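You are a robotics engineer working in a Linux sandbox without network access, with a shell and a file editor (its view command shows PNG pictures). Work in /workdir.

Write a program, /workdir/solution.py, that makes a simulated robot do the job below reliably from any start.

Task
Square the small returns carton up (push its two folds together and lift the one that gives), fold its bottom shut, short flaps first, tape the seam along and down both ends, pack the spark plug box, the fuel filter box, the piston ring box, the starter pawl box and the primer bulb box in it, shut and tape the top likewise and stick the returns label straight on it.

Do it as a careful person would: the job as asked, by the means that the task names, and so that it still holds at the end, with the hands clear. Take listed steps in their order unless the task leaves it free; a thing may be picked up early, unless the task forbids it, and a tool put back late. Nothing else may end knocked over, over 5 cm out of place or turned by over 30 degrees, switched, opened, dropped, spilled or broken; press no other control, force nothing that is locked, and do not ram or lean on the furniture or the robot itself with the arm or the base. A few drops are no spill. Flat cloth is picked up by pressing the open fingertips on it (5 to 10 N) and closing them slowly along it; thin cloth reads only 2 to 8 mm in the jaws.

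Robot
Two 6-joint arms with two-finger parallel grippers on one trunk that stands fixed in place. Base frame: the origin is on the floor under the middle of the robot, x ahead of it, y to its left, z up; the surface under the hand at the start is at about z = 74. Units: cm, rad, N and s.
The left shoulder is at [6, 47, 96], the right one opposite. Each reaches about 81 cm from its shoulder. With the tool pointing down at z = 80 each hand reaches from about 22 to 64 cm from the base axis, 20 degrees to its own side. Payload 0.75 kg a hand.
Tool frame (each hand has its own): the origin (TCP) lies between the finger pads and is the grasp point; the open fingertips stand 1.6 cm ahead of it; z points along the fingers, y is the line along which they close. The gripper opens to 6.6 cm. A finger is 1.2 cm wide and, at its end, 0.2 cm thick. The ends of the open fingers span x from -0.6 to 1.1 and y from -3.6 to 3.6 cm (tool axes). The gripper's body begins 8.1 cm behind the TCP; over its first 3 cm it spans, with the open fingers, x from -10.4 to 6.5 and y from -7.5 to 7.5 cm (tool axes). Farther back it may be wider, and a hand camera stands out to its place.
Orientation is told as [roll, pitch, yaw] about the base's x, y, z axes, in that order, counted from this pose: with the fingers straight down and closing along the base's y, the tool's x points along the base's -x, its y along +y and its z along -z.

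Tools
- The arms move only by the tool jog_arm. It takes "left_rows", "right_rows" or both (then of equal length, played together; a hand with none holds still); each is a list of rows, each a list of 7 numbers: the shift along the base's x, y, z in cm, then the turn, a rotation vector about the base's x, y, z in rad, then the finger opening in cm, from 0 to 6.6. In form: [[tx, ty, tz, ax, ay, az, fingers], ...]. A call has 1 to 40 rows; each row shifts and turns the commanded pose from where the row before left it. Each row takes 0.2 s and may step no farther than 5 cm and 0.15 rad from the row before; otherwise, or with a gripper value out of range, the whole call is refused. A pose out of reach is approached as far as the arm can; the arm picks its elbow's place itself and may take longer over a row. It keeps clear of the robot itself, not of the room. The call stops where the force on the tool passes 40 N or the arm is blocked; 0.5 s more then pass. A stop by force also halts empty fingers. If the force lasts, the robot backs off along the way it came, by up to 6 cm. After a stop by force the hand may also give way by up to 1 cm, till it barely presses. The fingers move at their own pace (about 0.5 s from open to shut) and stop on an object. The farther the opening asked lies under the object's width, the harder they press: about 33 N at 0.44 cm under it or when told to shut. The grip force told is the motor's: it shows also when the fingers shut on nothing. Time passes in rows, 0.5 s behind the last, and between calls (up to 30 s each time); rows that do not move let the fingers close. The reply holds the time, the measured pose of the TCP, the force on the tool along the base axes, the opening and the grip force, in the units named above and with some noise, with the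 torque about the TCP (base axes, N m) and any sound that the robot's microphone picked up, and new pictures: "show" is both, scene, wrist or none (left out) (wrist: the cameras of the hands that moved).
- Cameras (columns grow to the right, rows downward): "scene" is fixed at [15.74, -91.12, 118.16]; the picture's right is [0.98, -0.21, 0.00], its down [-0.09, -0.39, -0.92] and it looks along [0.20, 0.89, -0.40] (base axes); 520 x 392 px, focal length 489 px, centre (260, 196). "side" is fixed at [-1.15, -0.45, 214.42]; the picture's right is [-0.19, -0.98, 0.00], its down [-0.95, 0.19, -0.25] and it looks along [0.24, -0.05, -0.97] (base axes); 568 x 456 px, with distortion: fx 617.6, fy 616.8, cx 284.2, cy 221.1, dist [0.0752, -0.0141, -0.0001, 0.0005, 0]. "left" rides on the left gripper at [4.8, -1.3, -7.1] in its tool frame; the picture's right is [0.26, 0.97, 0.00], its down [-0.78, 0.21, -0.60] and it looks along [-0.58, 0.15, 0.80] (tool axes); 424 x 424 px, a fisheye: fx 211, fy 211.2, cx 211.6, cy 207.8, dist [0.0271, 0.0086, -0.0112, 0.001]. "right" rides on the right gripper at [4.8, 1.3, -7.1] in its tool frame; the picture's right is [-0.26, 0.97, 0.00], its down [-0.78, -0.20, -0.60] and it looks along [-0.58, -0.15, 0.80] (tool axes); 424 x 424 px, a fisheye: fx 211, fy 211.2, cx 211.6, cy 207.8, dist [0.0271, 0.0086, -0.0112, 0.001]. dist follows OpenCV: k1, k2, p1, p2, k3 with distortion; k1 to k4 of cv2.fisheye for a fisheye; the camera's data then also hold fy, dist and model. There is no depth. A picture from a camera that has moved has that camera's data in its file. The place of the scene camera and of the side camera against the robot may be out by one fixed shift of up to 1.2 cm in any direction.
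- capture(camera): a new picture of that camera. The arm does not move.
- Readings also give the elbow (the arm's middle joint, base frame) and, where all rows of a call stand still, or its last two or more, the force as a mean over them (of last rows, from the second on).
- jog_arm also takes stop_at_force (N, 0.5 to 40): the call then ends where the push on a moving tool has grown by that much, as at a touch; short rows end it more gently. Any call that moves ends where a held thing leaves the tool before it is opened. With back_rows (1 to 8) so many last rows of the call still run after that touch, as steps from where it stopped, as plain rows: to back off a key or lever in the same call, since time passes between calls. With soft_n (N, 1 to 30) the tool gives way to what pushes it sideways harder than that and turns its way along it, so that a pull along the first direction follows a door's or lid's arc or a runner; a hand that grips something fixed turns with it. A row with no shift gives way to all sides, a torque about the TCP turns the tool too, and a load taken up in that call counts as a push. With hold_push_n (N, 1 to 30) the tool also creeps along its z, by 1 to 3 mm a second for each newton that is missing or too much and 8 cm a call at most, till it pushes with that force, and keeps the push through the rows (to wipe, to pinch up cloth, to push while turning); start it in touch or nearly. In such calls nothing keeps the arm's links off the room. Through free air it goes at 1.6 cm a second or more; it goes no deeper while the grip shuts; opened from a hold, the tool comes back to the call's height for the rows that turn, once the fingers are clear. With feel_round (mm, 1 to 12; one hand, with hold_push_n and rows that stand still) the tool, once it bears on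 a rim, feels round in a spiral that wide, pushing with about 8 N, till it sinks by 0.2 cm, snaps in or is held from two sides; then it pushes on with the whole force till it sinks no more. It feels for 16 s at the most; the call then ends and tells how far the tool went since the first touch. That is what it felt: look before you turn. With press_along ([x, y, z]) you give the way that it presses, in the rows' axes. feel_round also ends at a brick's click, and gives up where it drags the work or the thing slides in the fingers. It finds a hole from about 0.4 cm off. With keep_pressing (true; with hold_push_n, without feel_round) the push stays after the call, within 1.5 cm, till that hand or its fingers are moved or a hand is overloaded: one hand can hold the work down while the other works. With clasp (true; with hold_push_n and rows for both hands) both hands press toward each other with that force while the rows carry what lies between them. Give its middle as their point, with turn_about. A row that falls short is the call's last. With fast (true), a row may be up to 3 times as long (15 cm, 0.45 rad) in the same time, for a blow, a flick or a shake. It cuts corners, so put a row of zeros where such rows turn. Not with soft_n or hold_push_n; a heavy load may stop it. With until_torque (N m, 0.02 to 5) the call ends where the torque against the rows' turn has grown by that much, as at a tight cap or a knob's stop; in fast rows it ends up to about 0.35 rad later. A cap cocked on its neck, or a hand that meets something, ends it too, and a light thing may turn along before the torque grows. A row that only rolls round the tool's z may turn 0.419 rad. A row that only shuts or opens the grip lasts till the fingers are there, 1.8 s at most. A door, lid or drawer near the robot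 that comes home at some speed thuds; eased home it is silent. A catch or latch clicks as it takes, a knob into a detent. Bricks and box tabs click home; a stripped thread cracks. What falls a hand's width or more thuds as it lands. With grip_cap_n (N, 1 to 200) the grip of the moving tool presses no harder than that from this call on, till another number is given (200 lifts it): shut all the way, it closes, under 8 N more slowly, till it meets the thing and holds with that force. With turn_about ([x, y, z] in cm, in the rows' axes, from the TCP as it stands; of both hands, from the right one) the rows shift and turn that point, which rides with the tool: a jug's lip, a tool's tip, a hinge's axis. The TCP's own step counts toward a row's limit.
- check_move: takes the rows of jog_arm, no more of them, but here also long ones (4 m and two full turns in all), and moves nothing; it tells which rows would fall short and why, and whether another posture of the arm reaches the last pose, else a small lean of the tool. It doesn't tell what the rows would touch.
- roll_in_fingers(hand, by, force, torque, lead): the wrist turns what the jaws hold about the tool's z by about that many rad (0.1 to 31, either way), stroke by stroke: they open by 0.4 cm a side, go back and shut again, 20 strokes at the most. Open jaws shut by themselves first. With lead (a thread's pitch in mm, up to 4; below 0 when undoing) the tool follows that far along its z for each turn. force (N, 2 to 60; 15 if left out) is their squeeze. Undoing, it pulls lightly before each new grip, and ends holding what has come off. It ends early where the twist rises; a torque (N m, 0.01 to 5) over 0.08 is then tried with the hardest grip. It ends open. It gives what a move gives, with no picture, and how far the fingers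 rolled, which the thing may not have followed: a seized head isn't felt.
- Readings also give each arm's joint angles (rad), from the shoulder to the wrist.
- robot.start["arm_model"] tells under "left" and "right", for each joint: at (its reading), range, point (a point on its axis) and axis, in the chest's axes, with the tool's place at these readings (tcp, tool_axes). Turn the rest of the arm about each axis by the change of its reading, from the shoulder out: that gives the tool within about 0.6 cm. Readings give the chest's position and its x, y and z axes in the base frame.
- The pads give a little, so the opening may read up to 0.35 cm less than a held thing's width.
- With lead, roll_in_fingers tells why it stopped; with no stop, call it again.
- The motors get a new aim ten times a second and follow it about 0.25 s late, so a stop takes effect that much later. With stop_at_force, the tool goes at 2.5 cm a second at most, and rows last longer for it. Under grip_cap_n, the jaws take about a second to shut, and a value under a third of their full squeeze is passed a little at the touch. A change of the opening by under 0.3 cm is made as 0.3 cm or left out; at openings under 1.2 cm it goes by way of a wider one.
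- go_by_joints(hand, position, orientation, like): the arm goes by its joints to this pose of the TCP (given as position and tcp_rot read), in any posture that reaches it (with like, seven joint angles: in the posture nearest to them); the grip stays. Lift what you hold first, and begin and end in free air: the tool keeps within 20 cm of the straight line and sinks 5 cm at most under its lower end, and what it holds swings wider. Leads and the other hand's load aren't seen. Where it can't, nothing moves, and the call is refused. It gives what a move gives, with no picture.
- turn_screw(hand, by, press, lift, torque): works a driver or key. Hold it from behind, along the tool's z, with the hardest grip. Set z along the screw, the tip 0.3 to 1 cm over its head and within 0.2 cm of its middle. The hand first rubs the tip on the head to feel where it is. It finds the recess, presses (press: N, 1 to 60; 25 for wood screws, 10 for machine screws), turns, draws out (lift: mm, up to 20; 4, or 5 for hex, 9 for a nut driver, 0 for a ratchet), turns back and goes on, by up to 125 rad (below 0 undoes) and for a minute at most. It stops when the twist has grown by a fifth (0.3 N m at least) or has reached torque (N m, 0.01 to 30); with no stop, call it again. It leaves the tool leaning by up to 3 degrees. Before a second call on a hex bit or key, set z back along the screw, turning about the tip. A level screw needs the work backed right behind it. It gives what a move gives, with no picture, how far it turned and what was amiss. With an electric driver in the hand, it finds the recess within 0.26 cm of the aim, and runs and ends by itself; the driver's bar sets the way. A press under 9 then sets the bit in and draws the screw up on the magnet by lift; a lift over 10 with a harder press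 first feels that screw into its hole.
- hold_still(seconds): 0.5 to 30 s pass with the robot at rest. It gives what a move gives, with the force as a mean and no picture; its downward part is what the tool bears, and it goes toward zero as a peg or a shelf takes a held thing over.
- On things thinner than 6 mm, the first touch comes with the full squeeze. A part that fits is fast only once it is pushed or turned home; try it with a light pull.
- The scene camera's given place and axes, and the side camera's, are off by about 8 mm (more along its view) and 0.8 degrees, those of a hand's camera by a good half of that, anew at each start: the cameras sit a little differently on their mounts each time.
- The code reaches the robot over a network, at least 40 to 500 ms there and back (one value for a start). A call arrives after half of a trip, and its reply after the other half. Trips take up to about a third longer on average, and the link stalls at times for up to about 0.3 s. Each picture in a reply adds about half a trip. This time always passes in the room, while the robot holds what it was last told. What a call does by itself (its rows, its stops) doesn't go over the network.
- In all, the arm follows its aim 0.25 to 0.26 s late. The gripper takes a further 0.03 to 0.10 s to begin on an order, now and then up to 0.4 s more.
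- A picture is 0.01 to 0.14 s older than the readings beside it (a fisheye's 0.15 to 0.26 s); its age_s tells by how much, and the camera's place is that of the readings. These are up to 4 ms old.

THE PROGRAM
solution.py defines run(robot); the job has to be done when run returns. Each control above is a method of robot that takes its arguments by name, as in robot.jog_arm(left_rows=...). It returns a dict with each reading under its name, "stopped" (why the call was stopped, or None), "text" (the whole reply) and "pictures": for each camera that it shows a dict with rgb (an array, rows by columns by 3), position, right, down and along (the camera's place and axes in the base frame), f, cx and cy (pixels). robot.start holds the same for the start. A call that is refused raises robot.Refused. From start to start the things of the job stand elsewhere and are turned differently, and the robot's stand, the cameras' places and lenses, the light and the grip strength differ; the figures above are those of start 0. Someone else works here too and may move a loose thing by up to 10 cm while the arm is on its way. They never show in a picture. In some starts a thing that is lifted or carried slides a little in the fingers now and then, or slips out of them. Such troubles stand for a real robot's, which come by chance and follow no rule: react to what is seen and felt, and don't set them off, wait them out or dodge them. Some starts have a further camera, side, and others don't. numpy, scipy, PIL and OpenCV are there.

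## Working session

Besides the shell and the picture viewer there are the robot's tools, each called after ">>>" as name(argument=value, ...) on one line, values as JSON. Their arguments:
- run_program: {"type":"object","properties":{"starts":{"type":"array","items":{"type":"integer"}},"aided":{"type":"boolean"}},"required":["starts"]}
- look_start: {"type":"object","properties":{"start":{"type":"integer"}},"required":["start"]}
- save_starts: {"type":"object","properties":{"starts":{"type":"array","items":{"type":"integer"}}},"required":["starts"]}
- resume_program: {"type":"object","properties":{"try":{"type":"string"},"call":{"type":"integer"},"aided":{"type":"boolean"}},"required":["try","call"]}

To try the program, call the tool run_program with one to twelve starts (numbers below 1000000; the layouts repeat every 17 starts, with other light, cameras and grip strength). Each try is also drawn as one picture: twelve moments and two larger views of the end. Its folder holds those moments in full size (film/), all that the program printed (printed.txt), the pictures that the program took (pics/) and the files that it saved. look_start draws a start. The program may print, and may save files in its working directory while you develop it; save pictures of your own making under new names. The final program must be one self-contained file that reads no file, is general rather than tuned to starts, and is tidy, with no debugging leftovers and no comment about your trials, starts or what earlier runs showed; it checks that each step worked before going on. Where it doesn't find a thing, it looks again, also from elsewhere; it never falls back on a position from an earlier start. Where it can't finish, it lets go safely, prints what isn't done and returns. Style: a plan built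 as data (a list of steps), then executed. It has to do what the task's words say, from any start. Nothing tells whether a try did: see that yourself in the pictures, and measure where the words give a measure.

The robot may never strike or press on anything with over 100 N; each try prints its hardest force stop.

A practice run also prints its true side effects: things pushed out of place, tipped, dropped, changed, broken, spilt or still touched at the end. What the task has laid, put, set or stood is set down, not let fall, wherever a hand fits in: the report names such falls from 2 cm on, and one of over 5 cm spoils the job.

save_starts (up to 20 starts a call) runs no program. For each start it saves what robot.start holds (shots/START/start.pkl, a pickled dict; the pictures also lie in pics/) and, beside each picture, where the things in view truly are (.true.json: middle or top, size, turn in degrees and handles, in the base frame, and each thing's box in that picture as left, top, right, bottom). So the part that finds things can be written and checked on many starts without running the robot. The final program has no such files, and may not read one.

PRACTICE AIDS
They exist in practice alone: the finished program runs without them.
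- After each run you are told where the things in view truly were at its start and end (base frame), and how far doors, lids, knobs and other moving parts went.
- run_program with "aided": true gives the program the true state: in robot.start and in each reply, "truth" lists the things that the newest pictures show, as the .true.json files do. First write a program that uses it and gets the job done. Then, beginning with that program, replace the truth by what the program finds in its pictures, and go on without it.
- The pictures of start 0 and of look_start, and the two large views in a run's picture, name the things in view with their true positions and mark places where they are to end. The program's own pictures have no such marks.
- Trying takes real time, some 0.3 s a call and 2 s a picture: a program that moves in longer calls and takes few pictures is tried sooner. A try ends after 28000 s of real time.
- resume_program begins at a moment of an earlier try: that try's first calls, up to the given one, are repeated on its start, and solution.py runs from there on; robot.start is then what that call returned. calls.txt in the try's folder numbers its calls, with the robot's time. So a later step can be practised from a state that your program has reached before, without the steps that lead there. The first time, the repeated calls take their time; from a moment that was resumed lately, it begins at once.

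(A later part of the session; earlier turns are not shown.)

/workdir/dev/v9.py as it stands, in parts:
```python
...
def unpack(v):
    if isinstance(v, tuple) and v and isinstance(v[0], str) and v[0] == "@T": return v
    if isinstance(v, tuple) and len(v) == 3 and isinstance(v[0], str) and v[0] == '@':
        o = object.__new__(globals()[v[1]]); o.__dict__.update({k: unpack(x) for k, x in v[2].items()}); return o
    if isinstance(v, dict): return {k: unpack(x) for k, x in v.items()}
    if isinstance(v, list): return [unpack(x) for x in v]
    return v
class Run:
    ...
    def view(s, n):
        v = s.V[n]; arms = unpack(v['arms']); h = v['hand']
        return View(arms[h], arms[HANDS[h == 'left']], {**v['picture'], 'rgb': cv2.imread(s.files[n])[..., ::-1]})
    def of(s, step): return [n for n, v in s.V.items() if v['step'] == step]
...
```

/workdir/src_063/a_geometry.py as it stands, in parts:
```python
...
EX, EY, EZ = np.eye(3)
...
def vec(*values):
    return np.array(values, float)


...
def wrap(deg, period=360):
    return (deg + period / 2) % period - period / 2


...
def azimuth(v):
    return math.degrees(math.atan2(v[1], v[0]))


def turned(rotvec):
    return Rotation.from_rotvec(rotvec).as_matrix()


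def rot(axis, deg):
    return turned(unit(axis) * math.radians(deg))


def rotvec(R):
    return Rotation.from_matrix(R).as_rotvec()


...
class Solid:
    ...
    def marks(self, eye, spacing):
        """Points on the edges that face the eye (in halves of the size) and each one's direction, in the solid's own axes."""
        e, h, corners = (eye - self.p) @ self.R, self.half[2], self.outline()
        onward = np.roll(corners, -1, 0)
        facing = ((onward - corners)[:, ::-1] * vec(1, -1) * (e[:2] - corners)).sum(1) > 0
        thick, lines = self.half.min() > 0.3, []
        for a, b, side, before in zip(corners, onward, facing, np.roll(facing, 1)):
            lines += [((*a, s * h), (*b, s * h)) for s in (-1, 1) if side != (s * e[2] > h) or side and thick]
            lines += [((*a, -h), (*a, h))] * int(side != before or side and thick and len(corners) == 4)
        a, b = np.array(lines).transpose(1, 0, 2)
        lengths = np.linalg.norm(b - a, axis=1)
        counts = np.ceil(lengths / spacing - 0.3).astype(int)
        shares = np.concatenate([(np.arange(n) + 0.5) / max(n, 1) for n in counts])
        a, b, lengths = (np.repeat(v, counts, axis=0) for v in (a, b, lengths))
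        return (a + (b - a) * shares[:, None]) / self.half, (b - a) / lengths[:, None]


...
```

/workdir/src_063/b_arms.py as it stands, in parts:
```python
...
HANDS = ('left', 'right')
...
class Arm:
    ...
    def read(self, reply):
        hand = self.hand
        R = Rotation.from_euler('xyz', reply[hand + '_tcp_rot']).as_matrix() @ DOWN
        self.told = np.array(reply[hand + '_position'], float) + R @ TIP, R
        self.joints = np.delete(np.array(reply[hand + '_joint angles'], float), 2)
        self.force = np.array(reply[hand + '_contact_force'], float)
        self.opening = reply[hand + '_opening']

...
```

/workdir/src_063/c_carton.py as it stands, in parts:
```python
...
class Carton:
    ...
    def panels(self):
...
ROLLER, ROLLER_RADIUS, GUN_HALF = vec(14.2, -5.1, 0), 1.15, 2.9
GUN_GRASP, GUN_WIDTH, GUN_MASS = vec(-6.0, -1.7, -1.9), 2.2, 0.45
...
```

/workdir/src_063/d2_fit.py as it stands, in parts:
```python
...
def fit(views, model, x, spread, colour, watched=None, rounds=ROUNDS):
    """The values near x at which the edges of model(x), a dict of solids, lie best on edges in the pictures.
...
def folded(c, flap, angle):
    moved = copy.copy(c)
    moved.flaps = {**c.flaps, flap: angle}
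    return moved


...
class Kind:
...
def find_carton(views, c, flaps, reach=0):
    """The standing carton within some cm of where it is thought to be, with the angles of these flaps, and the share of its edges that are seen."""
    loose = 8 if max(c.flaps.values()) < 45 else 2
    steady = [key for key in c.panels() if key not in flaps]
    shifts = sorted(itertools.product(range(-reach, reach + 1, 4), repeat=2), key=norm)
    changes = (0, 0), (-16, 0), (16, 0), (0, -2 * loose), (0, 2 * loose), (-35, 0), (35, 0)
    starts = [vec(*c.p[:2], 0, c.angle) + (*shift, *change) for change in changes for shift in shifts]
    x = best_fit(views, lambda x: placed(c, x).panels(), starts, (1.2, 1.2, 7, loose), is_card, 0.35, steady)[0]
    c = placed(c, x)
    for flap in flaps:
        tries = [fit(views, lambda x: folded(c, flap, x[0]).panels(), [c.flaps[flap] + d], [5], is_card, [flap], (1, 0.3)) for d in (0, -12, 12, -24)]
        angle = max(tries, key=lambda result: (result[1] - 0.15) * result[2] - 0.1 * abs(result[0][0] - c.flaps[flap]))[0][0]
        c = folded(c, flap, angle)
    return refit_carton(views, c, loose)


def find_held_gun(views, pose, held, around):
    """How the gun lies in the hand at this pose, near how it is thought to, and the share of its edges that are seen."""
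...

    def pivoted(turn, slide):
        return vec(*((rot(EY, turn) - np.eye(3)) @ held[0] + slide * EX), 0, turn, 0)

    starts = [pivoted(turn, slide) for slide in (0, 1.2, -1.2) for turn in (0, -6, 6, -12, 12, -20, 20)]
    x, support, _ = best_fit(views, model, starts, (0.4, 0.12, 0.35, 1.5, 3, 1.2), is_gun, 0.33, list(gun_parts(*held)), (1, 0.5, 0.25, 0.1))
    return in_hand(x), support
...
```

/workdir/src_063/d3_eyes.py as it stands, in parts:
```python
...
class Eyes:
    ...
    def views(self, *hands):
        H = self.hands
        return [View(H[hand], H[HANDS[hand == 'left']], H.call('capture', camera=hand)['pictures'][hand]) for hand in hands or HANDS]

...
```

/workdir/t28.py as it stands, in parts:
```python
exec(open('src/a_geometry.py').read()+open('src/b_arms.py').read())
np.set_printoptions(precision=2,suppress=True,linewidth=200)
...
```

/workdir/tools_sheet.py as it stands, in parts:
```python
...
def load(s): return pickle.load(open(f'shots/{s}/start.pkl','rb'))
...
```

```bash
cd /workdir && cat dev/vload.py; cat > dev/t1.py <<'E'
exec(open('/workdir/dev/v9.py').read())
r=Run(63,38)
print([ (n,v['step']) for n,v in r.V.items()][-6:])
for n in (733,734):
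    print(r.V[n]['truth'].get('red tape gun'))
ims=[cv2.imread(r.files[n]) for n in (733,734)]
r2=Run(63,50)
ims+=[cv2.imread(r2.files[n]) for n in (609,)]
print(r2.V[609]['truth'].get('red tape gun'))
cv2.imwrite('view/a.png',np.hstack(ims))
E
python dev/t1.py; sed -n '1015,1050p' runs/063_start38/log.txt | cut -c1-170
```

```text
import pickle, glob, time, sys, os
for _f in ['a_geometry', 'b_arms', 'c_carton'] + [os.path.basename(f)[:-3] for f in sorted(glob.glob('/workdir/src/d[12]_*.py'))]: exec(compile(open('/workdir/src/%s.py' % _f).read(), _f, 'exec'))
np.set_printoptions(precision=2, suppress=True, linewidth=200)
def arm_of(s, h, cal=None):
    a = object.__new__(Arm); a.hand = h; a.joints = s['joints'][h]; a.told = s['told'][h]; a.opening = s['opening'][h]
    a.calibrate(cal[h] if cal else FLAWS * 0); return a
def shots(start): return pickle.load(open(glob.glob('/workdir/runs/05[789]_start%d/shots.pkl' % start)[0], 'rb'))
def bgr(v, gamma=1): return np.uint8(255 * np.clip((np.exp(v.tone) - 10) / 255, 0, 1) ** gamma)[..., ::-1].copy()
def sheet(ims, cols, name='a'):
    H, W = max(i.shape[0] for i in ims), max(i.shape[1] for i in ims)
    ims = [cv2.copyMakeBorder(i, 0, H - i.shape[0], 0, W - i.shape[1], 0) for i in ims]; ims += [ims[0] * 0] * (-len(ims) % cols)
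    cv2.imwrite('/workdir/view/%s.png' % name, np.vstack([np.hstack(ims[i:i + cols]) for i in range(0, len(ims), cols)]))
def view_of(s, cal):
    return View(arm_of(s, s['hand'], cal), arm_of(s, [h for h in HANDS if h != s['hand']][0], cal), s['picture'])
def overlay(v, parts, crop=None, scale=2, mask=True, gamma=0.8, centre=None):
    im = bgr(v, gamma)
    if mask: im[(v.clear < .5) & ((np.indices(v.clear.shape).sum(0) % 4) == 0)] = (255, 0, 255)
    im = cv2.resize(im, None, fx=scale, fy=scale, interpolation=cv2.INTER_CUBIC)
    if parts:
        px = v.project(seen_marks(v, parts, list(parts))[0](parts))
        for p in px: cv2.circle(im, tuple(np.rint((p + .5) * scale - .5).astype(int)), 1 if scale > 1.4 else 0, (255, 255, 0), -1)
    if crop:
        c = (v.project(np.mean([p.p for p in parts.values()], 0) if centre is None else centre) * scale).astype(int); n = int(crop * scale); c = np.clip(c - n // 2, 0, len(im) - n); im = im[c[1]:c[1] + n, c[0]:c[0] + n]
    return im
[(714, 'tape2'), (715, 'tape2'), (719, 'tape2'), (722, 'tape2'), (733, 'tape2'), (734, 'tape2')]
{'name': 'red tape gun', 'centre': [55.2, -29.2, 106.5], 'size': [30.7, 12.5, 5.8], 'yaw': -177.0, 'tilt': 75, 'foot_top_z': [90.1, 122.9], 'handles': [[57.1, -27.6, 115.7]]}
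{'name': 'red tape gun', 'centre': [55.2, -29.2, 106.5], 'size': [30.7, 12.5, 5.8], 'yaw': -177.0, 'tilt': 75, 'foot_top_z': [90.1, 122.9], 'handles': [[57.1, -27.6, 115.7]]}
{'name': 'red tape gun', 'centre': [48.1, -12.0, 94.8], 'size': [30.7, 12.5, 5.8], 'yaw': -79.0, 'tilt': 87, 'foot_top_z': [78.7, 110.9], 'handles': [[46.8, -9.5, 103.9]]}
#716 t1448 jog r[ 70.3 -32.4 105. ] e[0.2 0.1 0.1] r1 F[ 5  3 -1] o6.57  
#717 t1450 go_ r[ 68.5 -25.7 106. ] e[-1.6  6.8  1.1] r23 F[ 7  1 -1] o6.57  
#718 t1453 jog r[ 48.9 -31.1  89.5] e[ 0.6  0.1 -0. ] r1 F[ 6  2 -1] o6.57  
#719 view right
   refit support 0.64
   THING tape gun [ 53.7 -26.3   8.8] -> [ 53.6 -26.2   8.9] error [-0.   0.1 -0.1]
#720 t1455 jog r[ 48.2 -29.9  81.9] e[0.  0.  0.3] r0 F[1 0 2] o4.17  
#721 t1456 jog r[ 48.  -29.9  81.7] e[-0.1  0.   0. ] r0 F[-4 -2  0] o4.17  
#722 view right
   refit support 0.56
   THING tape gun [ 53.6 -26.2   8.9] -> [ 53.7 -26.2   9.1] error [0.  0.1 0.1]
#723 t1458 jog r[ 47.8 -29.1  76.2] e[-0.3  0.  -0.1] r1 F[0 0 2] o4.17  
#724 t1459 jog r[ 48.  -29.2  76.2] e[-0.1 -0.1 -0.1] r0 F[ 1  0 -2] o4.17  
#725 t1460 jog r[ 48.  -29.1  76.5] e[-0.1  0.1  0.2] r0 F[ 0  1 -3] o4.17  
#726 t1461 jog r[ 47.9 -29.1  76.4] e[-0.2  0.1  0.1] r1 F[-5  0  1] o4.17  
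#727 t1462 jog r[ 47.9 -29.1  75.8] e[-0.2 -0.   0.1] r1 F[-5 -1  1] o4.17  
#728 t1464 jog r[ 48.  -29.   75.8] e[-0.   0.1  0.1] r0 F[-3 -2  4] o2.33  
#729 t1473 jog r[ 55.6 -27.3  92.9] e[-0.1  0.   0.1] r0 F[2 0 0] o2.34  
#730 t1474 jog r[ 55.6 -27.3  92.9] e[-0.1  0.   0.1] r1 F[ 1  0 -1] o2.33  
#731 t1477 jog r[ 60.1 -26.2 104.2] e[-0.2  0.  -0.2] r1 F[ 1 -1 -7] o2.20  
#732 t1479 jog r[ 55.4 -28.5 113.1] e[-0.   0.1 -0.2] r1 F[ 6 -1 -5] o2.16  
#733 view left
#734 view right
Traceback (most recent call last):
  File "solution.py", line 2275, in run
    if not execute(job, *step):
           ~~~~~~~^^^^^^^^^^^^
  File "solution.py", line 2036, in execute
    step(job, *arguments)
    ~~~~^^^^^^^^^^^^^^^^^
  File "solution.py", line 1794, in tape_seam
    take_gun(job)
    ~~~~~~~~^^^^^
  File "solution.py", line 1677, in take_gun
    show_gun(job)
    ~~~~~~~~^^^^^
```

View /workdir/view/a.png

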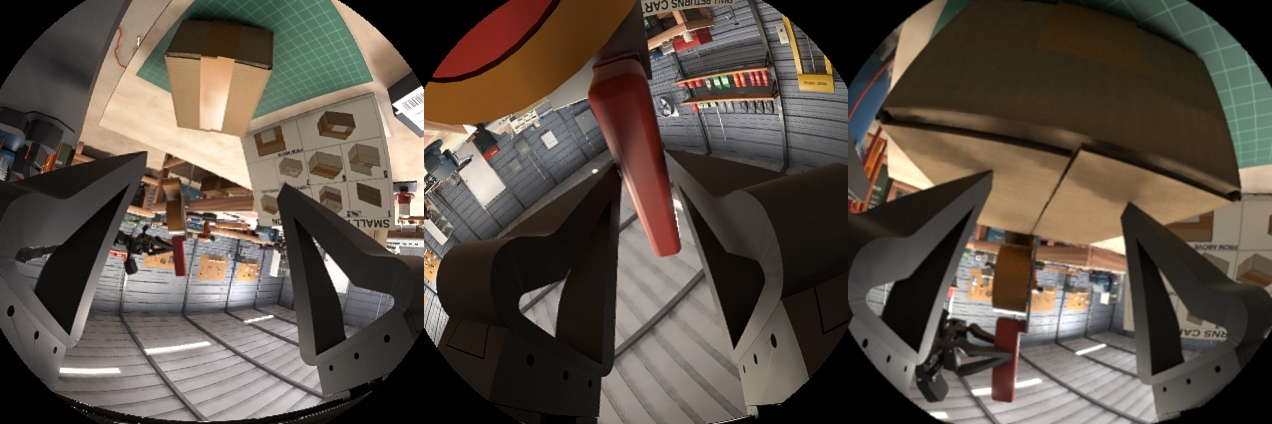

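```bash
cd /workdir && cat > dev/tg.py <<'E'
def true_gun(T, prior, shift):
    t = T.get('red tape gun')
    if not t or 'handles' not in t: return None
    c = np.array(t['centre'], float); h = np.array(t['handles'][0], float)
    def res(x):
        G = turned(x) @ prior
        return [*((c + G @ vec(-9.34, -1.70, 0) - h) / 0.05), (math.degrees(math.acos(np.clip(G[2, 2], -1, 1))) - t.get('tilt', 0)) / 0.3,
                wrap(azimuth(G[:, 0]) - t['yaw']) / 0.3 * math.hypot(G[0, 0], G[1, 0]), *(x / 0.5)]
    return c + shift, turned(least_squares(res, vec(0.01, 0.01, 0.01)).x) @ prior
GUN_HELD = (ROLLER - GUN_GRASP) * vec(1, -1, -1), np.diag([1.0, -1, -1])
def true_held(r, n):
    v = r.view(n); arm = v.arm if v.arm.hand == 'right' else v.other
    q, S = arm.pose; t = true_gun(r.V[n]['truth'], S @ GUN_HELD[1], r.shift)
    if not t: return None
    held = S.T @ (t[0] + t[1] @ ROLLER - q), S.T @ t[1]
    return held, t[1].T @ (q - t[0]), np.degrees(rotvec(held[1] * vec(1, -1, -1)))
E
cat > dev/t1.py <<'E'
exec(open('/workdir/dev/v9.py').read()); exec(open('/workdir/dev/tg.py').read())
for s,ns in ((38,(733,)),(50,(592,610))):
    r=Run(63,s)
    for n in ns:
        h,g,a=true_held(r,n); print(s,n,h[0],'tips in gun',g,'rot',a)
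# all held looks: tips in gun
for run,starts in ((62,(1,20,26)),(63,(34,36,38,39,40,42,44,46,47,48,49,50))):
    for s in starts:
        V,looks,shift=pickle.load(open('/workdir/runs/%03d_start%d/views.pkl'%(run,s),'rb'))
        out=[]
        for l in looks:
            if l['kind']=='gun' and l['true']:
                p,R=l['true']; g=ROLLER-R.T@p; a=np.degrees(rotvec(R*vec(1,-1,-1)))
                out.append('%.1f,%.1f,%.0f'%(g[0],g[2],a[1]))
        print(s,' '.join(out))
E
python dev/t1.py
```

```text
38 733 [20.33  3.09 -3.41] tips in gun [-6.31 -1.63  1.42] rot [ 5.18 14.28 -1.32]
50 592 [20.39  3.63 -1.57] tips in gun [-6.24 -1.66 -1.44] rot [-0.54  0.26  0.56]
50 610 [21.53 -1.    0.59] tips in gun [-7.07 -1.72 -0.86] rot [  1.26  -3.8  -11.7 ]
1 -6.1,-1.3,-0 -6.1,-1.3,-0 -6.2,-1.3,-1 -6.2,-1.2,0 -6.0,-1.0,1 -5.9,-0.9,0 -6.0,-0.9,0 -6.0,-0.9,1 -6.3,-1.3,0 -6.2,-1.3,-0 -6.2,-1.3,-1 -6.2,-1.3,0 -6.2,-1.2,0 -6.3,-1.2,0 -6.2,-1.2,-1 -6.2,-1.2,-0
20 -5.8,-1.1,-2 -5.8,-1.1,-2 -5.8,-1.2,-3 -5.7,-1.1,-2 -6.1,-1.4,-0 -6.0,-1.4,-0 -6.0,-1.3,-2 -6.2,-1.3,-0 -6.1,-1.3,-1 -6.2,-1.4,-1 -6.1,-1.4,-2 -6.1,-1.3,-0 -6.0,-1.4,-1 -6.1,-1.4,-1 -6.2,-1.4,-2 -6.1,-1.3,-1
26 -5.9,-1.3,-3 -6.0,-1.4,-2 -5.8,-1.4,-4 -6.0,-1.3,-3 -6.0,-1.4,-2 -6.1,-1.4,-2 -5.9,-1.4,-2 -5.9,-1.4,-1 -5.9,-1.5,-3 -6.0,-1.6,-2 -5.9,-1.6,-3 -5.8,-1.5,-2 -6.2,-1.7,-2 -6.2,-1.7,-2 -6.1,-1.7,-4 -6.1,-1.7,-4
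34 -6.0,-1.3,-1 -6.0,-1.4,-0 -6.0,-1.2,-1 -6.0,-1.3,-0 -6.0,-1.3,-0 -6.0,-1.4,-0 -6.0,-1.3,-1 -6.1,-1.3,1 -6.1,-1.4,-1 -6.1,-1.4,-1 -6.1,-1.4,-1 -6.1,-1.4,0 -5.9,-1.5,-1 -5.9,-1.5,-2 -5.9,-1.5,-3 -5.9,-1.5,-1
36 -6.0,-1.3,-0 -6.0,-1.3,-0 -6.0,-1.3,-1 -6.0,-1.2,-0 -6.0,-1.2,0 -6.0,-1.3,0 -6.0,-1.3,-1 -6.0,-1.1,1 -6.0,-1.1,1 -6.2,-1.1,1 -6.1,-1.1,-1
38 -6.0,-1.4,-1 -6.0,-1.3,-1 -5.9,-1.4,-2 -6.0,-1.3,-1 -5.8,-1.0,-0 -5.8,-1.1,-1 -5.9,-1.1,-1 -6.8,-1.0,-1 -6.0,-1.2,-1 -6.0,-1.1,-1 -5.9,-1.1,-1 -5.9,-1.1,0 -6.6,-1.1,0 -6.7,-1.1,0 -7.6,-1.1,-1 -7.5,-1.1,-0
39 -6.1,-1.8,-1 -6.1,-1.8,-1 -6.0,-1.8,-2 -6.0,-1.7,-1 -6.0,-1.7,-2 -6.1,-1.7,-2 -6.1,-1.8,-3 -6.1,-1.7,-1 -6.2,-1.6,-1 -6.2,-1.6,-1 -6.2,-1.6,-1 -6.2,-1.5,1 -6.3,-1.8,-1 -6.3,-1.9,-1 -6.4,-1.9,-1 -6.3,-1.8,0
40 -6.6,-0.2,5 -7.3,-0.3,5 -7.4,-0.2,5 -7.5,-0.2,6 -6.3,-1.3,0 -6.2,-1.3,0 -6.3,-1.3,-1 -6.3,-1.3,0 -6.5,-1.2,-1 -6.4,-1.3,-1 -6.5,-1.3,-2 -6.5,-1.3,-1 -6.2,-1.3,-1 -6.2,-1.3,-1 -6.2,-1.4,-1 -6.3,-1.3,-0 -6.1,-1.3,-1 -6.1,-1.3,-1 -6.1,-1.3,-2 -6.2,-1.3,-0
42 -6.3,-1.4,0 -6.3,-1.4,0 -6.2,-1.4,-0 -6.3,-1.3,0 -6.1,-1.1,4 -6.0,-1.1,4 -6.0,-1.1,3 -6.1,-1.1,5
44 -6.1,-1.4,0 -6.1,-1.5,0 -6.0,-1.4,-1 -6.0,-1.4,0 -6.0,-1.3,-0 -5.9,-1.2,-0 -6.0,-1.2,-2 -5.9,-1.2,-0 -5.9,-1.3,-0 -5.9,-1.3,-0 -5.9,-1.3,-1 -5.8,-1.3,0 -6.2,-1.3,-0 -6.1,-1.3,-0 -6.1,-1.3,-0 -6.1,-1.3,1
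46 -6.0,-1.0,-0 -5.9,-1.0,-1 -6.0,-1.0,-1 -6.0,-1.0,0
47 -6.1,-1.7,-2 -6.3,-1.7,-2 -6.2,-1.7,-3 -6.2,-1.7,-1 -5.8,-1.7,-3 -5.9,-1.7,-3 -5.9,-1.6,-4 -5.9,-1.6,-2 -6.1,-1.5,-1 -6.1,-1.5,-2 -6.0,-1.5,-2 -6.0,-1.5,-0 -5.8,-1.2,-1 -5.8,-1.2,-1 -5.8,-1.2,-1 -5.8,-1.2,0
48 -6.0,-1.4,-0 -6.2,-1.5,0 -6.1,-1.4,-1 -6.2,-1.4,1 -6.5,-0.8,-1 -6.4,-0.8,-1 -6.8,-0.8,-2 -7.3,-0.8,-1 -6.5,-1.3,-1 -6.6,-1.4,-1 -6.5,-1.4,-1 -6.6,-1.3,1 -6.0,-1.5,-0 -6.0,-1.5,-0 -6.0,-1.5,-0 -5.9,-1.5,1
49 -6.2,-1.5,-1 -6.2,-1.5,-1 -6.2,-1.5,-2 -6.2,-1.5,-0 -6.4,-1.4,-1 -6.4,-1.4,-1 -6.3,-1.4,-2 -6.3,-1.5,-1 -6.3,-1.5,-1 -6.4,-1.6,-1 -6.3,-1.5,-2 -6.3,-1.4,-0 -6.1,-1.3,-1 -6.1,-1.3,-1 -6.2,-1.3,-2 -6.1,-1.3,-1
50 -6.2,-1.4,0 -6.7,-1.5,-1 -6.8,-1.5,-2 -6.6,-1.5,-2 -6.2,-1.3,-0 -6.2,-1.4,-0 -6.3,-1.4,-1 -6.3,-1.3,-0 -6.2,-1.4,0 -6.2,-1.4,-0 -6.2,-1.5,-1 -6.2,-1.3,-1 -6.2,-1.4,0 -6.2,-1.4,0
```

```bash
cd /workdir && sed -n 796,803p runs/063_start50/log.txt | cut -c1-200; cat > dev/t1.py <<'E'
exec(open('/workdir/dev/v9.py').read()); exec(open('/workdir/dev/tg.py').read())
r=Run(63,50)
for n in (562,564,584,591,609):
    if n in r.V:
        T=r.V[n]['truth']; print(n,{k[7:]:(v['centre'],v.get('now')) for k,v in T.items() if 'wall' in k and 'carton' in k}, {k[7:]:v.get('now') for k,v in T.items() if 'top flap' in k}); print('   ',unpack(r.V[n]['carton']).p, azimuth(unpack(r.V[n]['carton']).seam), r.shift)
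print({k:v['centre'] for k,v in r.V[584]['truth'].items() if 'carton' not in k})
E
python dev/t1.py; grep -n "heard: rip" runs/063_start50/log.txt | head -3; grep -B3 -A1 "cmd \[-13.3  -3.8" runs/063_start50/log.txt | cut -c1-150 | head -24
```

```text
#562 view left
#563 view right
   SEEN [39.6  1.9 79.3] az122.4 a87.6 tilt0 bb90 bt50 lb90 lt88 fb90 ft51 rb90 rt91 support 0.48 
   TRUE [39.6  2.2 79.4] az122.2 a87.6 tilt0 bb90 bt50 lb90 lt90 fb90 ft52 rb90 rt93 
   GUESS [39.5  2.  79.3] az122.5 a87.3 tilt0 bb90 bt50 lb90 lt88 fb90 ft51 rb90 rt91
#564 view left
#565 view right
   rather -> True 0.1s
562 {'right wall': ([33.7, 11.7, 79.4], 87.6), 'left wall': ([45.6, -7.2, 79.4], 87.6), 'back wall': ([46.0, 6.6, 79.4], 92.4)} {'front top flap': 50.7, 'right top flap': 90.0, 'left top flap': 93.2, 'back top flap': 52.5}
    [39.55  1.98 79.31] 122.48263795612166 [-0.24 -0.19  0.  ]
564 {'right wall': ([33.7, 11.7, 79.4], 87.6), 'left wall': ([45.6, -7.2, 79.4], 87.6), 'back wall': ([46.0, 6.6, 79.4], 92.4)} {'front top flap': 50.7, 'right top flap': 90.0, 'left top flap': 93.2, 'back top flap': 52.5}
    [39.59  1.89 79.31] 122.42502513787396 [-0.24 -0.19  0.  ]
584 {'right wall': ([33.7, 11.7, 79.4], 87.6), 'back wall': ([46.0, 6.6, 79.4], 92.4)} {'right top flap': 90.0, 'back top flap': 52.5, 'front top flap': 50.7, 'left top flap': 93.2}
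    [39.59  1.89 79.31] 122.42502513787396 [-0.24 -0.19  0.  ]
591 {'right wall': ([34.0, 11.2, 79.4], 87.5), 'back wall': ([46.4, 6.2, 79.4], 92.5)} {'right top flap': 90.8, 'back top flap': 90.3, 'front top flap': 90.4}
    [39.59  1.89 79.31] 122.42502513787396 [-0.24 -0.19  0.  ]
609 {'right wall': ([34.0, 11.2, 79.4], 87.4), 'back wall': ([46.4, 6.2, 79.4], 92.6)} {'right top flap': 90.8, 'back top flap': 90.3, 'front top flap': 90.4}
    [39.59  1.89 79.31] 122.42502513787396 [-0.24 -0.19  0.  ]
{'spark plug box': [36.5, 2.2, 75.8], 'fuel filter box': [38.8, -3.0, 76.6], 'piston ring box': [46.2, -0.2, 75.9], 'starter pawl box': [39.8, 8.7, 76.1], 'primer bulb box': [44.2, 4.9, 76.1], 'returns label': [46.3, 38.0, 81.5], 'red tape gun': [54.9, -29.5, 107.1], 'label feeder': [48.8, 38.5, 77.7]}
210:#155 t400 jog r[ 57.3 -23.5  96. ] e[ 0.4 -0.8  0. ] r2 F[ 3 -3 -1] o2.21  heard: rip
238:#170 t430 jog r[ 47.9  -9.4 112.8] e[ 0.2 -0.4  1.7] r4 F[-3 -4  4] o2.18  heard: rip
240:#171 t433 jog r[ 45.6  -6.2 112.8] e[ 0.3 -0.4  1.6] r3 F[-2 -5  4] o2.20  heard: rip
#152 t394 jog r[ 58.7 -24.6 105.6] e[-0.1  0.  -0.1] r1 F[ 1  0 -2] o2.18  
#153 t396 jog r[ 58.9 -25.   96.8] e[-0.  -0.2  0. ] r1 F[ 1  0 -2] o2.18  
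#154 t398 jog r[ 57.9 -24.3  96.3] e[-0.1 -0.1 -0.3] r1 F[ 6  2 -8] o2.18  
     cmd [-13.3  -3.8 -57. ] aside -0.5 kin [-13.4, -4.28, -0.56] Mz -0.27
#155 t400 jog r[ 57.3 -23.5  96. ] e[ 0.4 -0.8  0. ] r2 F[ 3 -3 -1] o2.21  heard: rip
--
#223 t530 jog r[ 59.  -24.6  96.1] e[ 0.  -0.2 -0.4] r1 F[-1  0 -4] o2.18  
#224 t531 jog r[ 58.9 -24.4  96.7] e[-0.1  0.   0.1] r0 F[ 5  1 -7] o2.18  
#225 t532 jog r[ 58.  -23.7  96.4] e[-0.   0.1  0.1] r0 F[ 6  1 -7] o2.18  
     cmd [-13.3  -3.8 -57. ] aside -0.5 kin [-13.23, -3.71, -0.43] Mz -0.24
#226 t534 jog r[ 57.4 -23.1  96.1] e[ 0.4 -0.9  0.4] r2 F[ 4 -4 -1] o2.23  heard: rip
--
#325 t716 jog r[ 58.3 -25.4  96.8] e[ 0.1 -0.3  0.4] r2 F[ 2  0 -1] o2.18  
#326 t717 jog r[ 58.  -25.   96.4] e[-0.2  0.1 -0. ] r0 F[ 1  0 -4] o2.18  
#327 t719 jog r[ 57.  -24.4  96.1] e[-0.2  0.1 -0.2] r1 F[ 5  2 -7] o2.18  
     cmd [-13.3  -3.8 -57. ] aside -0.5 kin [-13.09, -3.88, -0.81] Mz -0.27
#328 t720 jog r[ 56.4 -23.7  95.8] e[ 0.2 -0.8  0.1] r1 F[ 4 -4 -1] o2.27  heard: rip
--
#596 t1288 jog r[ 59.5 -26.6  90.7] e[ 0.8 -1.2  1.5] r3 F[  8 -13  22] o2.29  
#597 t1290 jog r[ 59.2 -26.1  90.1] e[ 0.4 -0.6  0.9] r1 F[ 11 -15  24] o2.30  
#598 t1291 jog r[ 58.4 -25.7  90.1] e[ 0.6 -0.9  1.1] r1 F[ 18 -14  17] o2.32  
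     cmd [-13.3  -3.8 -57. ] aside -0.5 kin [-14.4, -2.74, 0.08] Mz -0.29
#599 t1293 jog r[ 56.7 -22.8  89.6] e[-0.1  0.4  1.2] r2 F[ 10 -11  25] o2.57  heard: rip
```

```bash
cd /workdir && cat > dev/t1.py <<'E'
exec(open('/workdir/dev/v9.py').read())
import collections
B=collections.defaultdict(list)
for run,starts in ((62,(1,20,26)),(63,(34,39,40,44,47,48,38))):
    for s in starts:
        V,looks,shift=pickle.load(open('/workdir/runs/%03d_start%d/views.pkl'%(run,s),'rb'))
        for n,v in V.items():
            for h in HANDS:
                a=v['arms'][h][2]
                B[h,a['load'][0]>0].append(a['bias'])
np.set_printoptions(precision=3)
for k,b in B.items():
    b=np.array(b); print(k,len(b)); 
    for p in (0,1,50,99,100): print('   ',p,np.percentile(b,p,axis=0))
E
python dev/t1.py
```

```text
('left', False) 1815
    0 [-0.021 -0.016 -0.022 -0.021 -0.026 -0.032]
    1 [-0.015 -0.011 -0.015 -0.017 -0.02  -0.028]
    50 [-0.     0.002  0.     0.    -0.002 -0.002]
    99 [0.017 0.017 0.017 0.018 0.015 0.026]
    100 [0.018 0.019 0.029 0.021 0.017 0.03 ]
('right', False) 1485
    0 [-0.017 -0.018 -0.03  -0.027 -0.029 -0.032]
    1 [-0.01  -0.012 -0.015 -0.019 -0.019 -0.02 ]
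    50 [ 0.     0.004 -0.002 -0.001 -0.001 -0.001]
    99 [0.013 0.016 0.024 0.016 0.012 0.022]
    100 [0.019 0.026 0.03  0.026 0.022 0.031]
('right', True) 330
    0 [-0.008 -0.005 -0.013 -0.027 -0.013 -0.022]
    1 [-0.007 -0.005 -0.012 -0.022 -0.012 -0.021]
    50 [-0.001  0.004 -0.    -0.003 -0.002  0.002]
    99 [0.008 0.014 0.009 0.016 0.009 0.024]
    100 [0.008 0.02  0.011 0.024 0.012 0.026]
```

```bash
cd /workdir && n=$(grep -n "== primer" runs/063_start36/log.txt | cut -d: -f1); sed -n "$((n-14)),$((n+22))p" runs/063_start36/log.txt | cut -c1-230
```

```text
#447 t937 jog r[43.6  2.4 88.6] e[ 0.1 -0.1  0.1] r0 F[-6 -7  0] o3.78  
#448 t938 jog r[43.6  2.4 88.6] e[ 0. -0.  0.] r0 F[-5 -7  0] o3.78  
#449 t941 jog r[46.6  4.6 77. ] e[-0.1  0.2  0.2] r0 F[-6 -7  1] o3.78  
#450 t943 jog r[46.8  4.6 77. ] e[0.1 0.2 0.2] r1 F[ -6 -10   2] o4.89  
#451 t946 jog r[40.4  0.6 96.5] e[-0.   0.  -0.3] r1 F[5 7 0] o4.89  
#452 view right
   packed -> True 0.0s
#453 t949 jog l[ 31.9  21.8 106.3] e[-0.1 -0.   0.4] r1 F[-1 -1 -2] o6.59 r[ 32.2 -16.5 105.9] e[0.1 0.4 0. ] r1 F[3 4 2] o6.59  
#454 view left
#455 view right
   SEEN [42.5  2.  79.3] az122.6 a87.0 tilt0 bb90 bt-21 lb90 fb90 ft-22 rb90 support 0.48 
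   TRUE [41.7  2.1 79.4] az122.5 a87.6 tilt0 bb90 bt-21 lb89 fb90 ft-21 rb90 
   GUESS [42.5  1.9 79.3] az122.4 a86.7 tilt0 bb90 bt-21 lb90 fb90 ft-22 rb90
#456 t951 hol   
== primer: call 456 t951
#457 t955 jog l[36.1 15.  94.5] e[ 0.   0.4 -0.2] r0 F[-2  4  0] o0.00 r[51.4 -9.2 95.3] e[-0.  -0.3  0.7] r1 F[-7 -4 -2] o0.00  
#458 t956 jog l[36.1 14.6 87.4] e[ 0.  -0.  -0.3] r0 F[0 0 2] o0.00 r[51.5 -8.8 87.8] e[0.1 0.1 0.1] r0 F[2 1 2] o0.00  
#459 t957 jog l[35.8 14.7 87.4] e[-0.2  0.1 -0.3] r1 F[ 1  1 -4] o0.00 r[51.2 -9.  87.4] e[-0.2 -0.1 -0.3] r1 F[6 3 0] o0.00  
#460 t958 jog l[36.  14.5 87.8] e[-0.1 -0.1  0.1] r0 F[ 2 -4 -2] o0.00 r[51.7 -8.8 87.8] e[0.3 0.  0.1] r1 F[ 0  1 -2] o0.00  
#461 t960 jog l[36.1 14.7 87.7] e[-0.   0.1  0. ] r0 F[ 1 -2 -1] o0.00 r[51.4 -8.9 87.8] e[-0.  -0.   0.1] r1 F[ 7  4 -1] o0.00  
#462 t964 jog l[38.8 10.5 81.8] e[ 0.1 -0.4  1.1] r2 F[ 2 -4  1] o0.00 r[49.  -4.5 82.9] e[0.2 0.6 2.2] r3 F[ 0  1 20] o0.00  
#463 t995 hol   
#464 t997 jog l[39.5  9.7 86.4] e[ 0.  -0.1  0.2] r1 F[ 4 -4 -2] o0.00 r[47.9 -4.2 85.8] e[-0.1 -0.1 -0.3] r1 F[-1  0 -3] o0.00  
#465 t998 jog l[39.2  9.6 94.1] e[-0.3 -0.2 -0. ] r1 F[ 1  0 -3] o0.00 r[48.  -4.1 93.9] e[-0.   0.  -0.2] r1 F[-1 -1 -4] o0.00  
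#466 t1002 jog l[ 31.8  21.6 106. ] e[-0.2 -0.2  0.1] r1 F[ 3 -2  2] o6.59 r[ 32.2 -16.7 105.5] e[ 0.1  0.1 -0.4] r1 F[3 4 2] o6.59  
#467 view left
#468 view right
   SEEN [39.9  5.7 79.3] az121.6 a86.5 tilt0 bb90 bt-21 lb90 lt66 fb90 ft-22 rb90 rt85 support 0.46 
   TRUE [39.2  5.8 79.5] az121.8 a87.6 tilt0 bb90 bt-21 lb89 lt68 fb90 ft-21 rb90 rt4 
   GUESS [42.5  2.  79.3] az122.6 a87.0 tilt0 bb90 bt-21 lb90 lt90 fb90 ft-22 rb90 rt90
  * MISSEEN [-0.  -0.1] yaw-0 ang-1 flap82 s0.46
#469 t1007 jog l[36.6 14.6 95.4] e[0.  0.3 0.3] r0 F[-3  4 -1] o0.00 r[45.4 -1.1 95.9] e[-0.3 -0.   0.8] r0 F[-6 -6 -2] o0.00  
#470 t1008 jog l[36.6 14.2 88.2] e[ 0.1 -0.1  0.1] r0 F[0 0 3] o0.00 r[45.6 -0.6 89.2] e[-0.1  0.5  1.1] r1 F[0 2 6] o0.00  
#471 t1009 jog l[36.6 14.2 88. ] e[-0. -0. -0.] r0 F[ 3 -4 -1] o0.00 r[45.6 -1.4 87.4] e[-0.1 -0.3 -0.6] r1 F[2 4 4] o0.00  
#472 t1010 jog r[46.2 -1.1 88.1] e[ 0.5 -0.1  0.1] r1 F[-1 -1 -2] o0.00  
#473 t1012 jog r[45.8 -1.4 87.6] e[ 0.1 -0.3 -0.5] r0 F[9 8 0] o0.00  
#474 t1016 jog l[36.9 13.8 82.3] e[ 0.8 -1.1  1.7] r4 F[  9 -11   9] o0.00 r[46.6 -1.3 83.4] e[0.5 0.5 2.8] r3 F[ 5  7 14] o0.00  
```

```bash
cd /workdir && python - <<'E'
import re
def sub(f,a,b,n=1):
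    s=open(f).read(); assert s.count(a)>=1,(f,a); open(f,'w').write(s.replace(a,b) if n==0 else s.replace(a,b,n))
sub('src/a_geometry.py',"a, b = np.array(lines).transpose(1, 0, 2)","a, b = np.reshape(lines, (-1, 2, 3)).transpose(1, 0, 2)")
sub('src/a_geometry.py',"shares = np.concatenate([(np.arange(n) + 0.5) / max(n, 1) for n in counts])","shares = np.array([(k + 0.5) / n for n in counts for k in range(n)])")
sub('src/d2_fit.py',"""    def pivoted(turn, slide):
        return vec(*((rot(EY, turn) - np.eye(3)) @ held[0] + slide * EX), 0, turn, 0)

    starts = [pivoted(turn, slide) for slide in (0, 1.2, -1.2) for turn in (0, -6, 6, -12, 12, -20, 20)]""",
"""    def pivoted(turn, slide):
        return vec(*((rot(EY, turn) - np.eye(3)) @ held[0] + slide), 0, turn, 0)

    slides = 0 * EX, 1.3 * EZ, 1.3 * EX, 2.6 * EZ, -1.3 * EX, 2.6 * EX
    starts = [pivoted(turn, slide) for turns in ((0, 6, -6), (12, -12, 20, -20)) for slide in slides for turn in turns]""")
sub('src/d2_fit.py',"""        tries = [fit(views, lambda x: folded(c, flap, x[0]).panels(), [c.flaps[flap] + d], [5], is_card, [flap], (1, 0.3)) for d in (0, -12, 12, -24)]
""","""        angles = [c.flaps[flap] + d for d in range(-96, 13, 12) if -45 < c.flaps[flap] + d] + [0]
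        tries = [fit(views, lambda x: folded(c, flap, x[0]).panels(), [angle], [5], is_card, [flap], (1, 0.3)) for angle in angles]
""")
E
cat > dev/t1.py <<'E'
exec(open('/workdir/dev/v9.py').read()); exec(open('/workdir/dev/tg.py').read())
r=Run(63,38); vs=[r.view(733),r.view(734)]
t=time.time(); h,s=find_held_gun(vs,vs[1].arm.pose,GUN_HELD,unpack(r.V[733]['carton']).panels()); print(h[0],np.degrees(rotvec(h[1]*vec(1,-1,-1))),s,true_held(r,733)[0][0],time.time()-t)
for st in (36,34,39,40,44,47,48,49,50,38):
    r=Run(63,st); out=[]
    for l in r.looks:
        if l['kind']=='carton' and l['flaps'] and l['true']:
            t=time.time(); c,s=find_carton([r.view(n) for n in l['views']],unpack(l['guess']),l['flaps']); T=unpack(l['true'])
            out.append('%s %s'%(l['step'],' '.join('%.0f(%.0f)'%(c.flaps[f],T.flaps[f]) for f in l['flaps'])) if max(abs(c.flaps[f]-T.flaps[f]) for f in l['flaps'])>4 else '.')
    print(st,' '.join(out),'%.1fs'%(time.time()-t),flush=True)
E
python dev/t1.py
```

```text
[20.28  3.07 -3.46] [-0.31 12.72 -0.96] 0.4946286678314209 [20.33  3.09 -3.41] 0.6574971675872803
36 . . . . . . . . 0.3s
34 . . . . . . . 0.3s
39 . . . . . 0.3s
40 . . . . . 0.3s
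44 . . . . . . 0.3s
47 . . . . . 0.3s
48 . . . . . . 0.3s
49 short1 107(94) 77(77) . . . . . 0.3s
50 . . . . . . . 0.3s
38 . . . . . . . 0.3s
```

```bash
cd /workdir && grep -n "label" runs/063_start49/log.txt | head -12 | cut -c1-420; cat > dev/t1.py <<'E'
exec(open('/workdir/dev/v9.py').read())
r=Run(63,49); ns=r.of('ready'); print(ns)
T={}
for n in ns: T.update(r.V[n]['truth'])
print(T['returns label'],T['label feeder'])
for st in (34,36,38,39,40,42,44,46,47,48,50):
    V=pickle.load(open('/workdir/runs/063_start%d/views.pkl'%st,'rb'))[0]; T={}
    for n,v in V.items():
        if v['step']=='ready': T.update(v['truth'])
    print(st%17,T['returns label']['centre'],T['returns label']['yaw'],T['label feeder']['centre'],T['label feeder']['size'],T['label feeder']['yaw'])
ims=[cv2.imread(r.files[n]) for n in ns[-4:] if r.V[n]['hand']=='left']
r=Run(63,42); print(r.of('fuel')); ims+=[cv2.imread(r.files[r.of('fuel')[2]])]
cv2.imwrite('view/a.png',np.hstack(ims))
E
python dev/t1.py
```

```text
40:   mat [36.8  1.  74.2] shift [-0.2  0.   0. ] {'flat carton': array([39.5, -0.7,  2.7]), 'tape gun': array([ 48.1, -31.1,  10.1]), 'label': array([ 52.9,  33.4, -87.6]), 'spark plug box': array([ 35.3,  29.4, 168.8]), 'fuel filter box': array([ 27. ,  41. , 150.7]), 'piston ring box': array([ 25.4, -23.2,   9.6]), 'starter pawl box': array([ 22.9, -44.8,  15.8]), 'primer bulb box': array([ 23. , -36. , 152.3])} {
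41:  * mat [37.  1.] MIS label [  2.1  -0.2 -89.6]
974:   THING label [ 52.9  33.4 -87.6] -> [ 53.1  33.8 -86.9] error [  2.3   0.2 -88.9]
975:  * THING MISSEEN label [  2.3   0.2 -88.9]
985:   label -> [ 52.7  33.8 -85.5] 0.0s
987:   RAISED #697 ('the label stays on its feeder',) take_label:1920 < execute:2036 < run:2275 < <module>:74 < _run_code:88 < _run_module_as_main:203
1003:   THING label [ 52.7  33.8 -85.5] -> [ 53.2  33.6 -86.2] error [ 2.2  1.6 89.8]
1004:  * THING MISSEEN label [ 2.2  1.6 89.8]
1012:   label -> [ 52.8  33.7 -85.6] 0.0s
1014:   RAISED #716 ('the label stays on its feeder',) take_label:1920 < execute:2036 < run:2275 < <module>:74 < _run_code:88 < _run_module_as_main:203
1031:   THING label [ 52.8  33.7 -85.6] -> [ 55.6  32.5 -84.7] error [  4.6   0.5 -88.7]
1032:  * THING MISSEEN label [  4.6   0.5 -88.7]
[2, 3, 5, 6, 8, 9, 14, 15, 18, 19, 21, 22, 27, 28, 30, 31]
{'name': 'returns label', 'centre': [51.1, 33.6, 81.5], 'size': [7.6, 11.4, 0.0], 'yaw': -88.0, 'tilt': 0, 'foot_top_z': [81.4, 81.6]} {'name': 'label feeder', 'centre': [53.7, 33.7, 77.7], 'size': [12.0, 11.8, 7.5], 'yaw': -88.0, 'tilt': 0, 'foot_top_z': [74.0, 81.5]}
0 [57.5, 33.2, 81.5] -53.0 [59.5, 34.8, 77.7] [12.0, 11.8, 7.5] -53.0
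2 [57.6, 35.9, 81.5] -70.0 [60.0, 36.8, 77.7] [12.0, 11.8, 7.5] -70.0
4 [60.4, 35.5, 81.5] -61.0 [62.6, 36.8, 77.7] [12.0, 11.8, 7.5] -61.0
5 [61.9, 33.6, 81.5] -85.0 [64.5, 33.8, 77.7] [12.0, 11.8, 7.5] -85.0
6 [52.6, 39.0, 81.5] -121.0 [54.8, 37.7, 77.7] [12.0, 11.8, 7.5] -121.0
8 [58.3, 35.8, 81.5] -69.0 [60.8, 36.8, 77.7] [12.0, 11.8, 7.5] -69.0
10 [47.6, 37.8, 81.5] -115.0 [50.0, 36.7, 77.7] [12.0, 11.8, 7.5] -115.0
12 [62.3, 34.2, 81.5] -98.0 [64.8, 33.8, 77.7] [12.0, 11.8, 7.5] -98.0
13 [61.8, 31.7, 81.5] -59.0 [64.1, 33.0, 77.7] [12.0, 11.8, 7.5] -59.0
14 [61.4, 34.3, 81.5] -68.0 [63.8, 35.3, 77.7] [12.0, 11.8, 7.5] -68.0
16 [46.3, 38.0, 81.5] -78.0 [48.8, 38.5, 77.7] [12.0, 11.8, 7.5] -78.0
[365, 367, 369, 370, 372, 373, 375, 381, 382, 384, 390, 391, 393, 399, 400, 402, 408, 409, 411]
```

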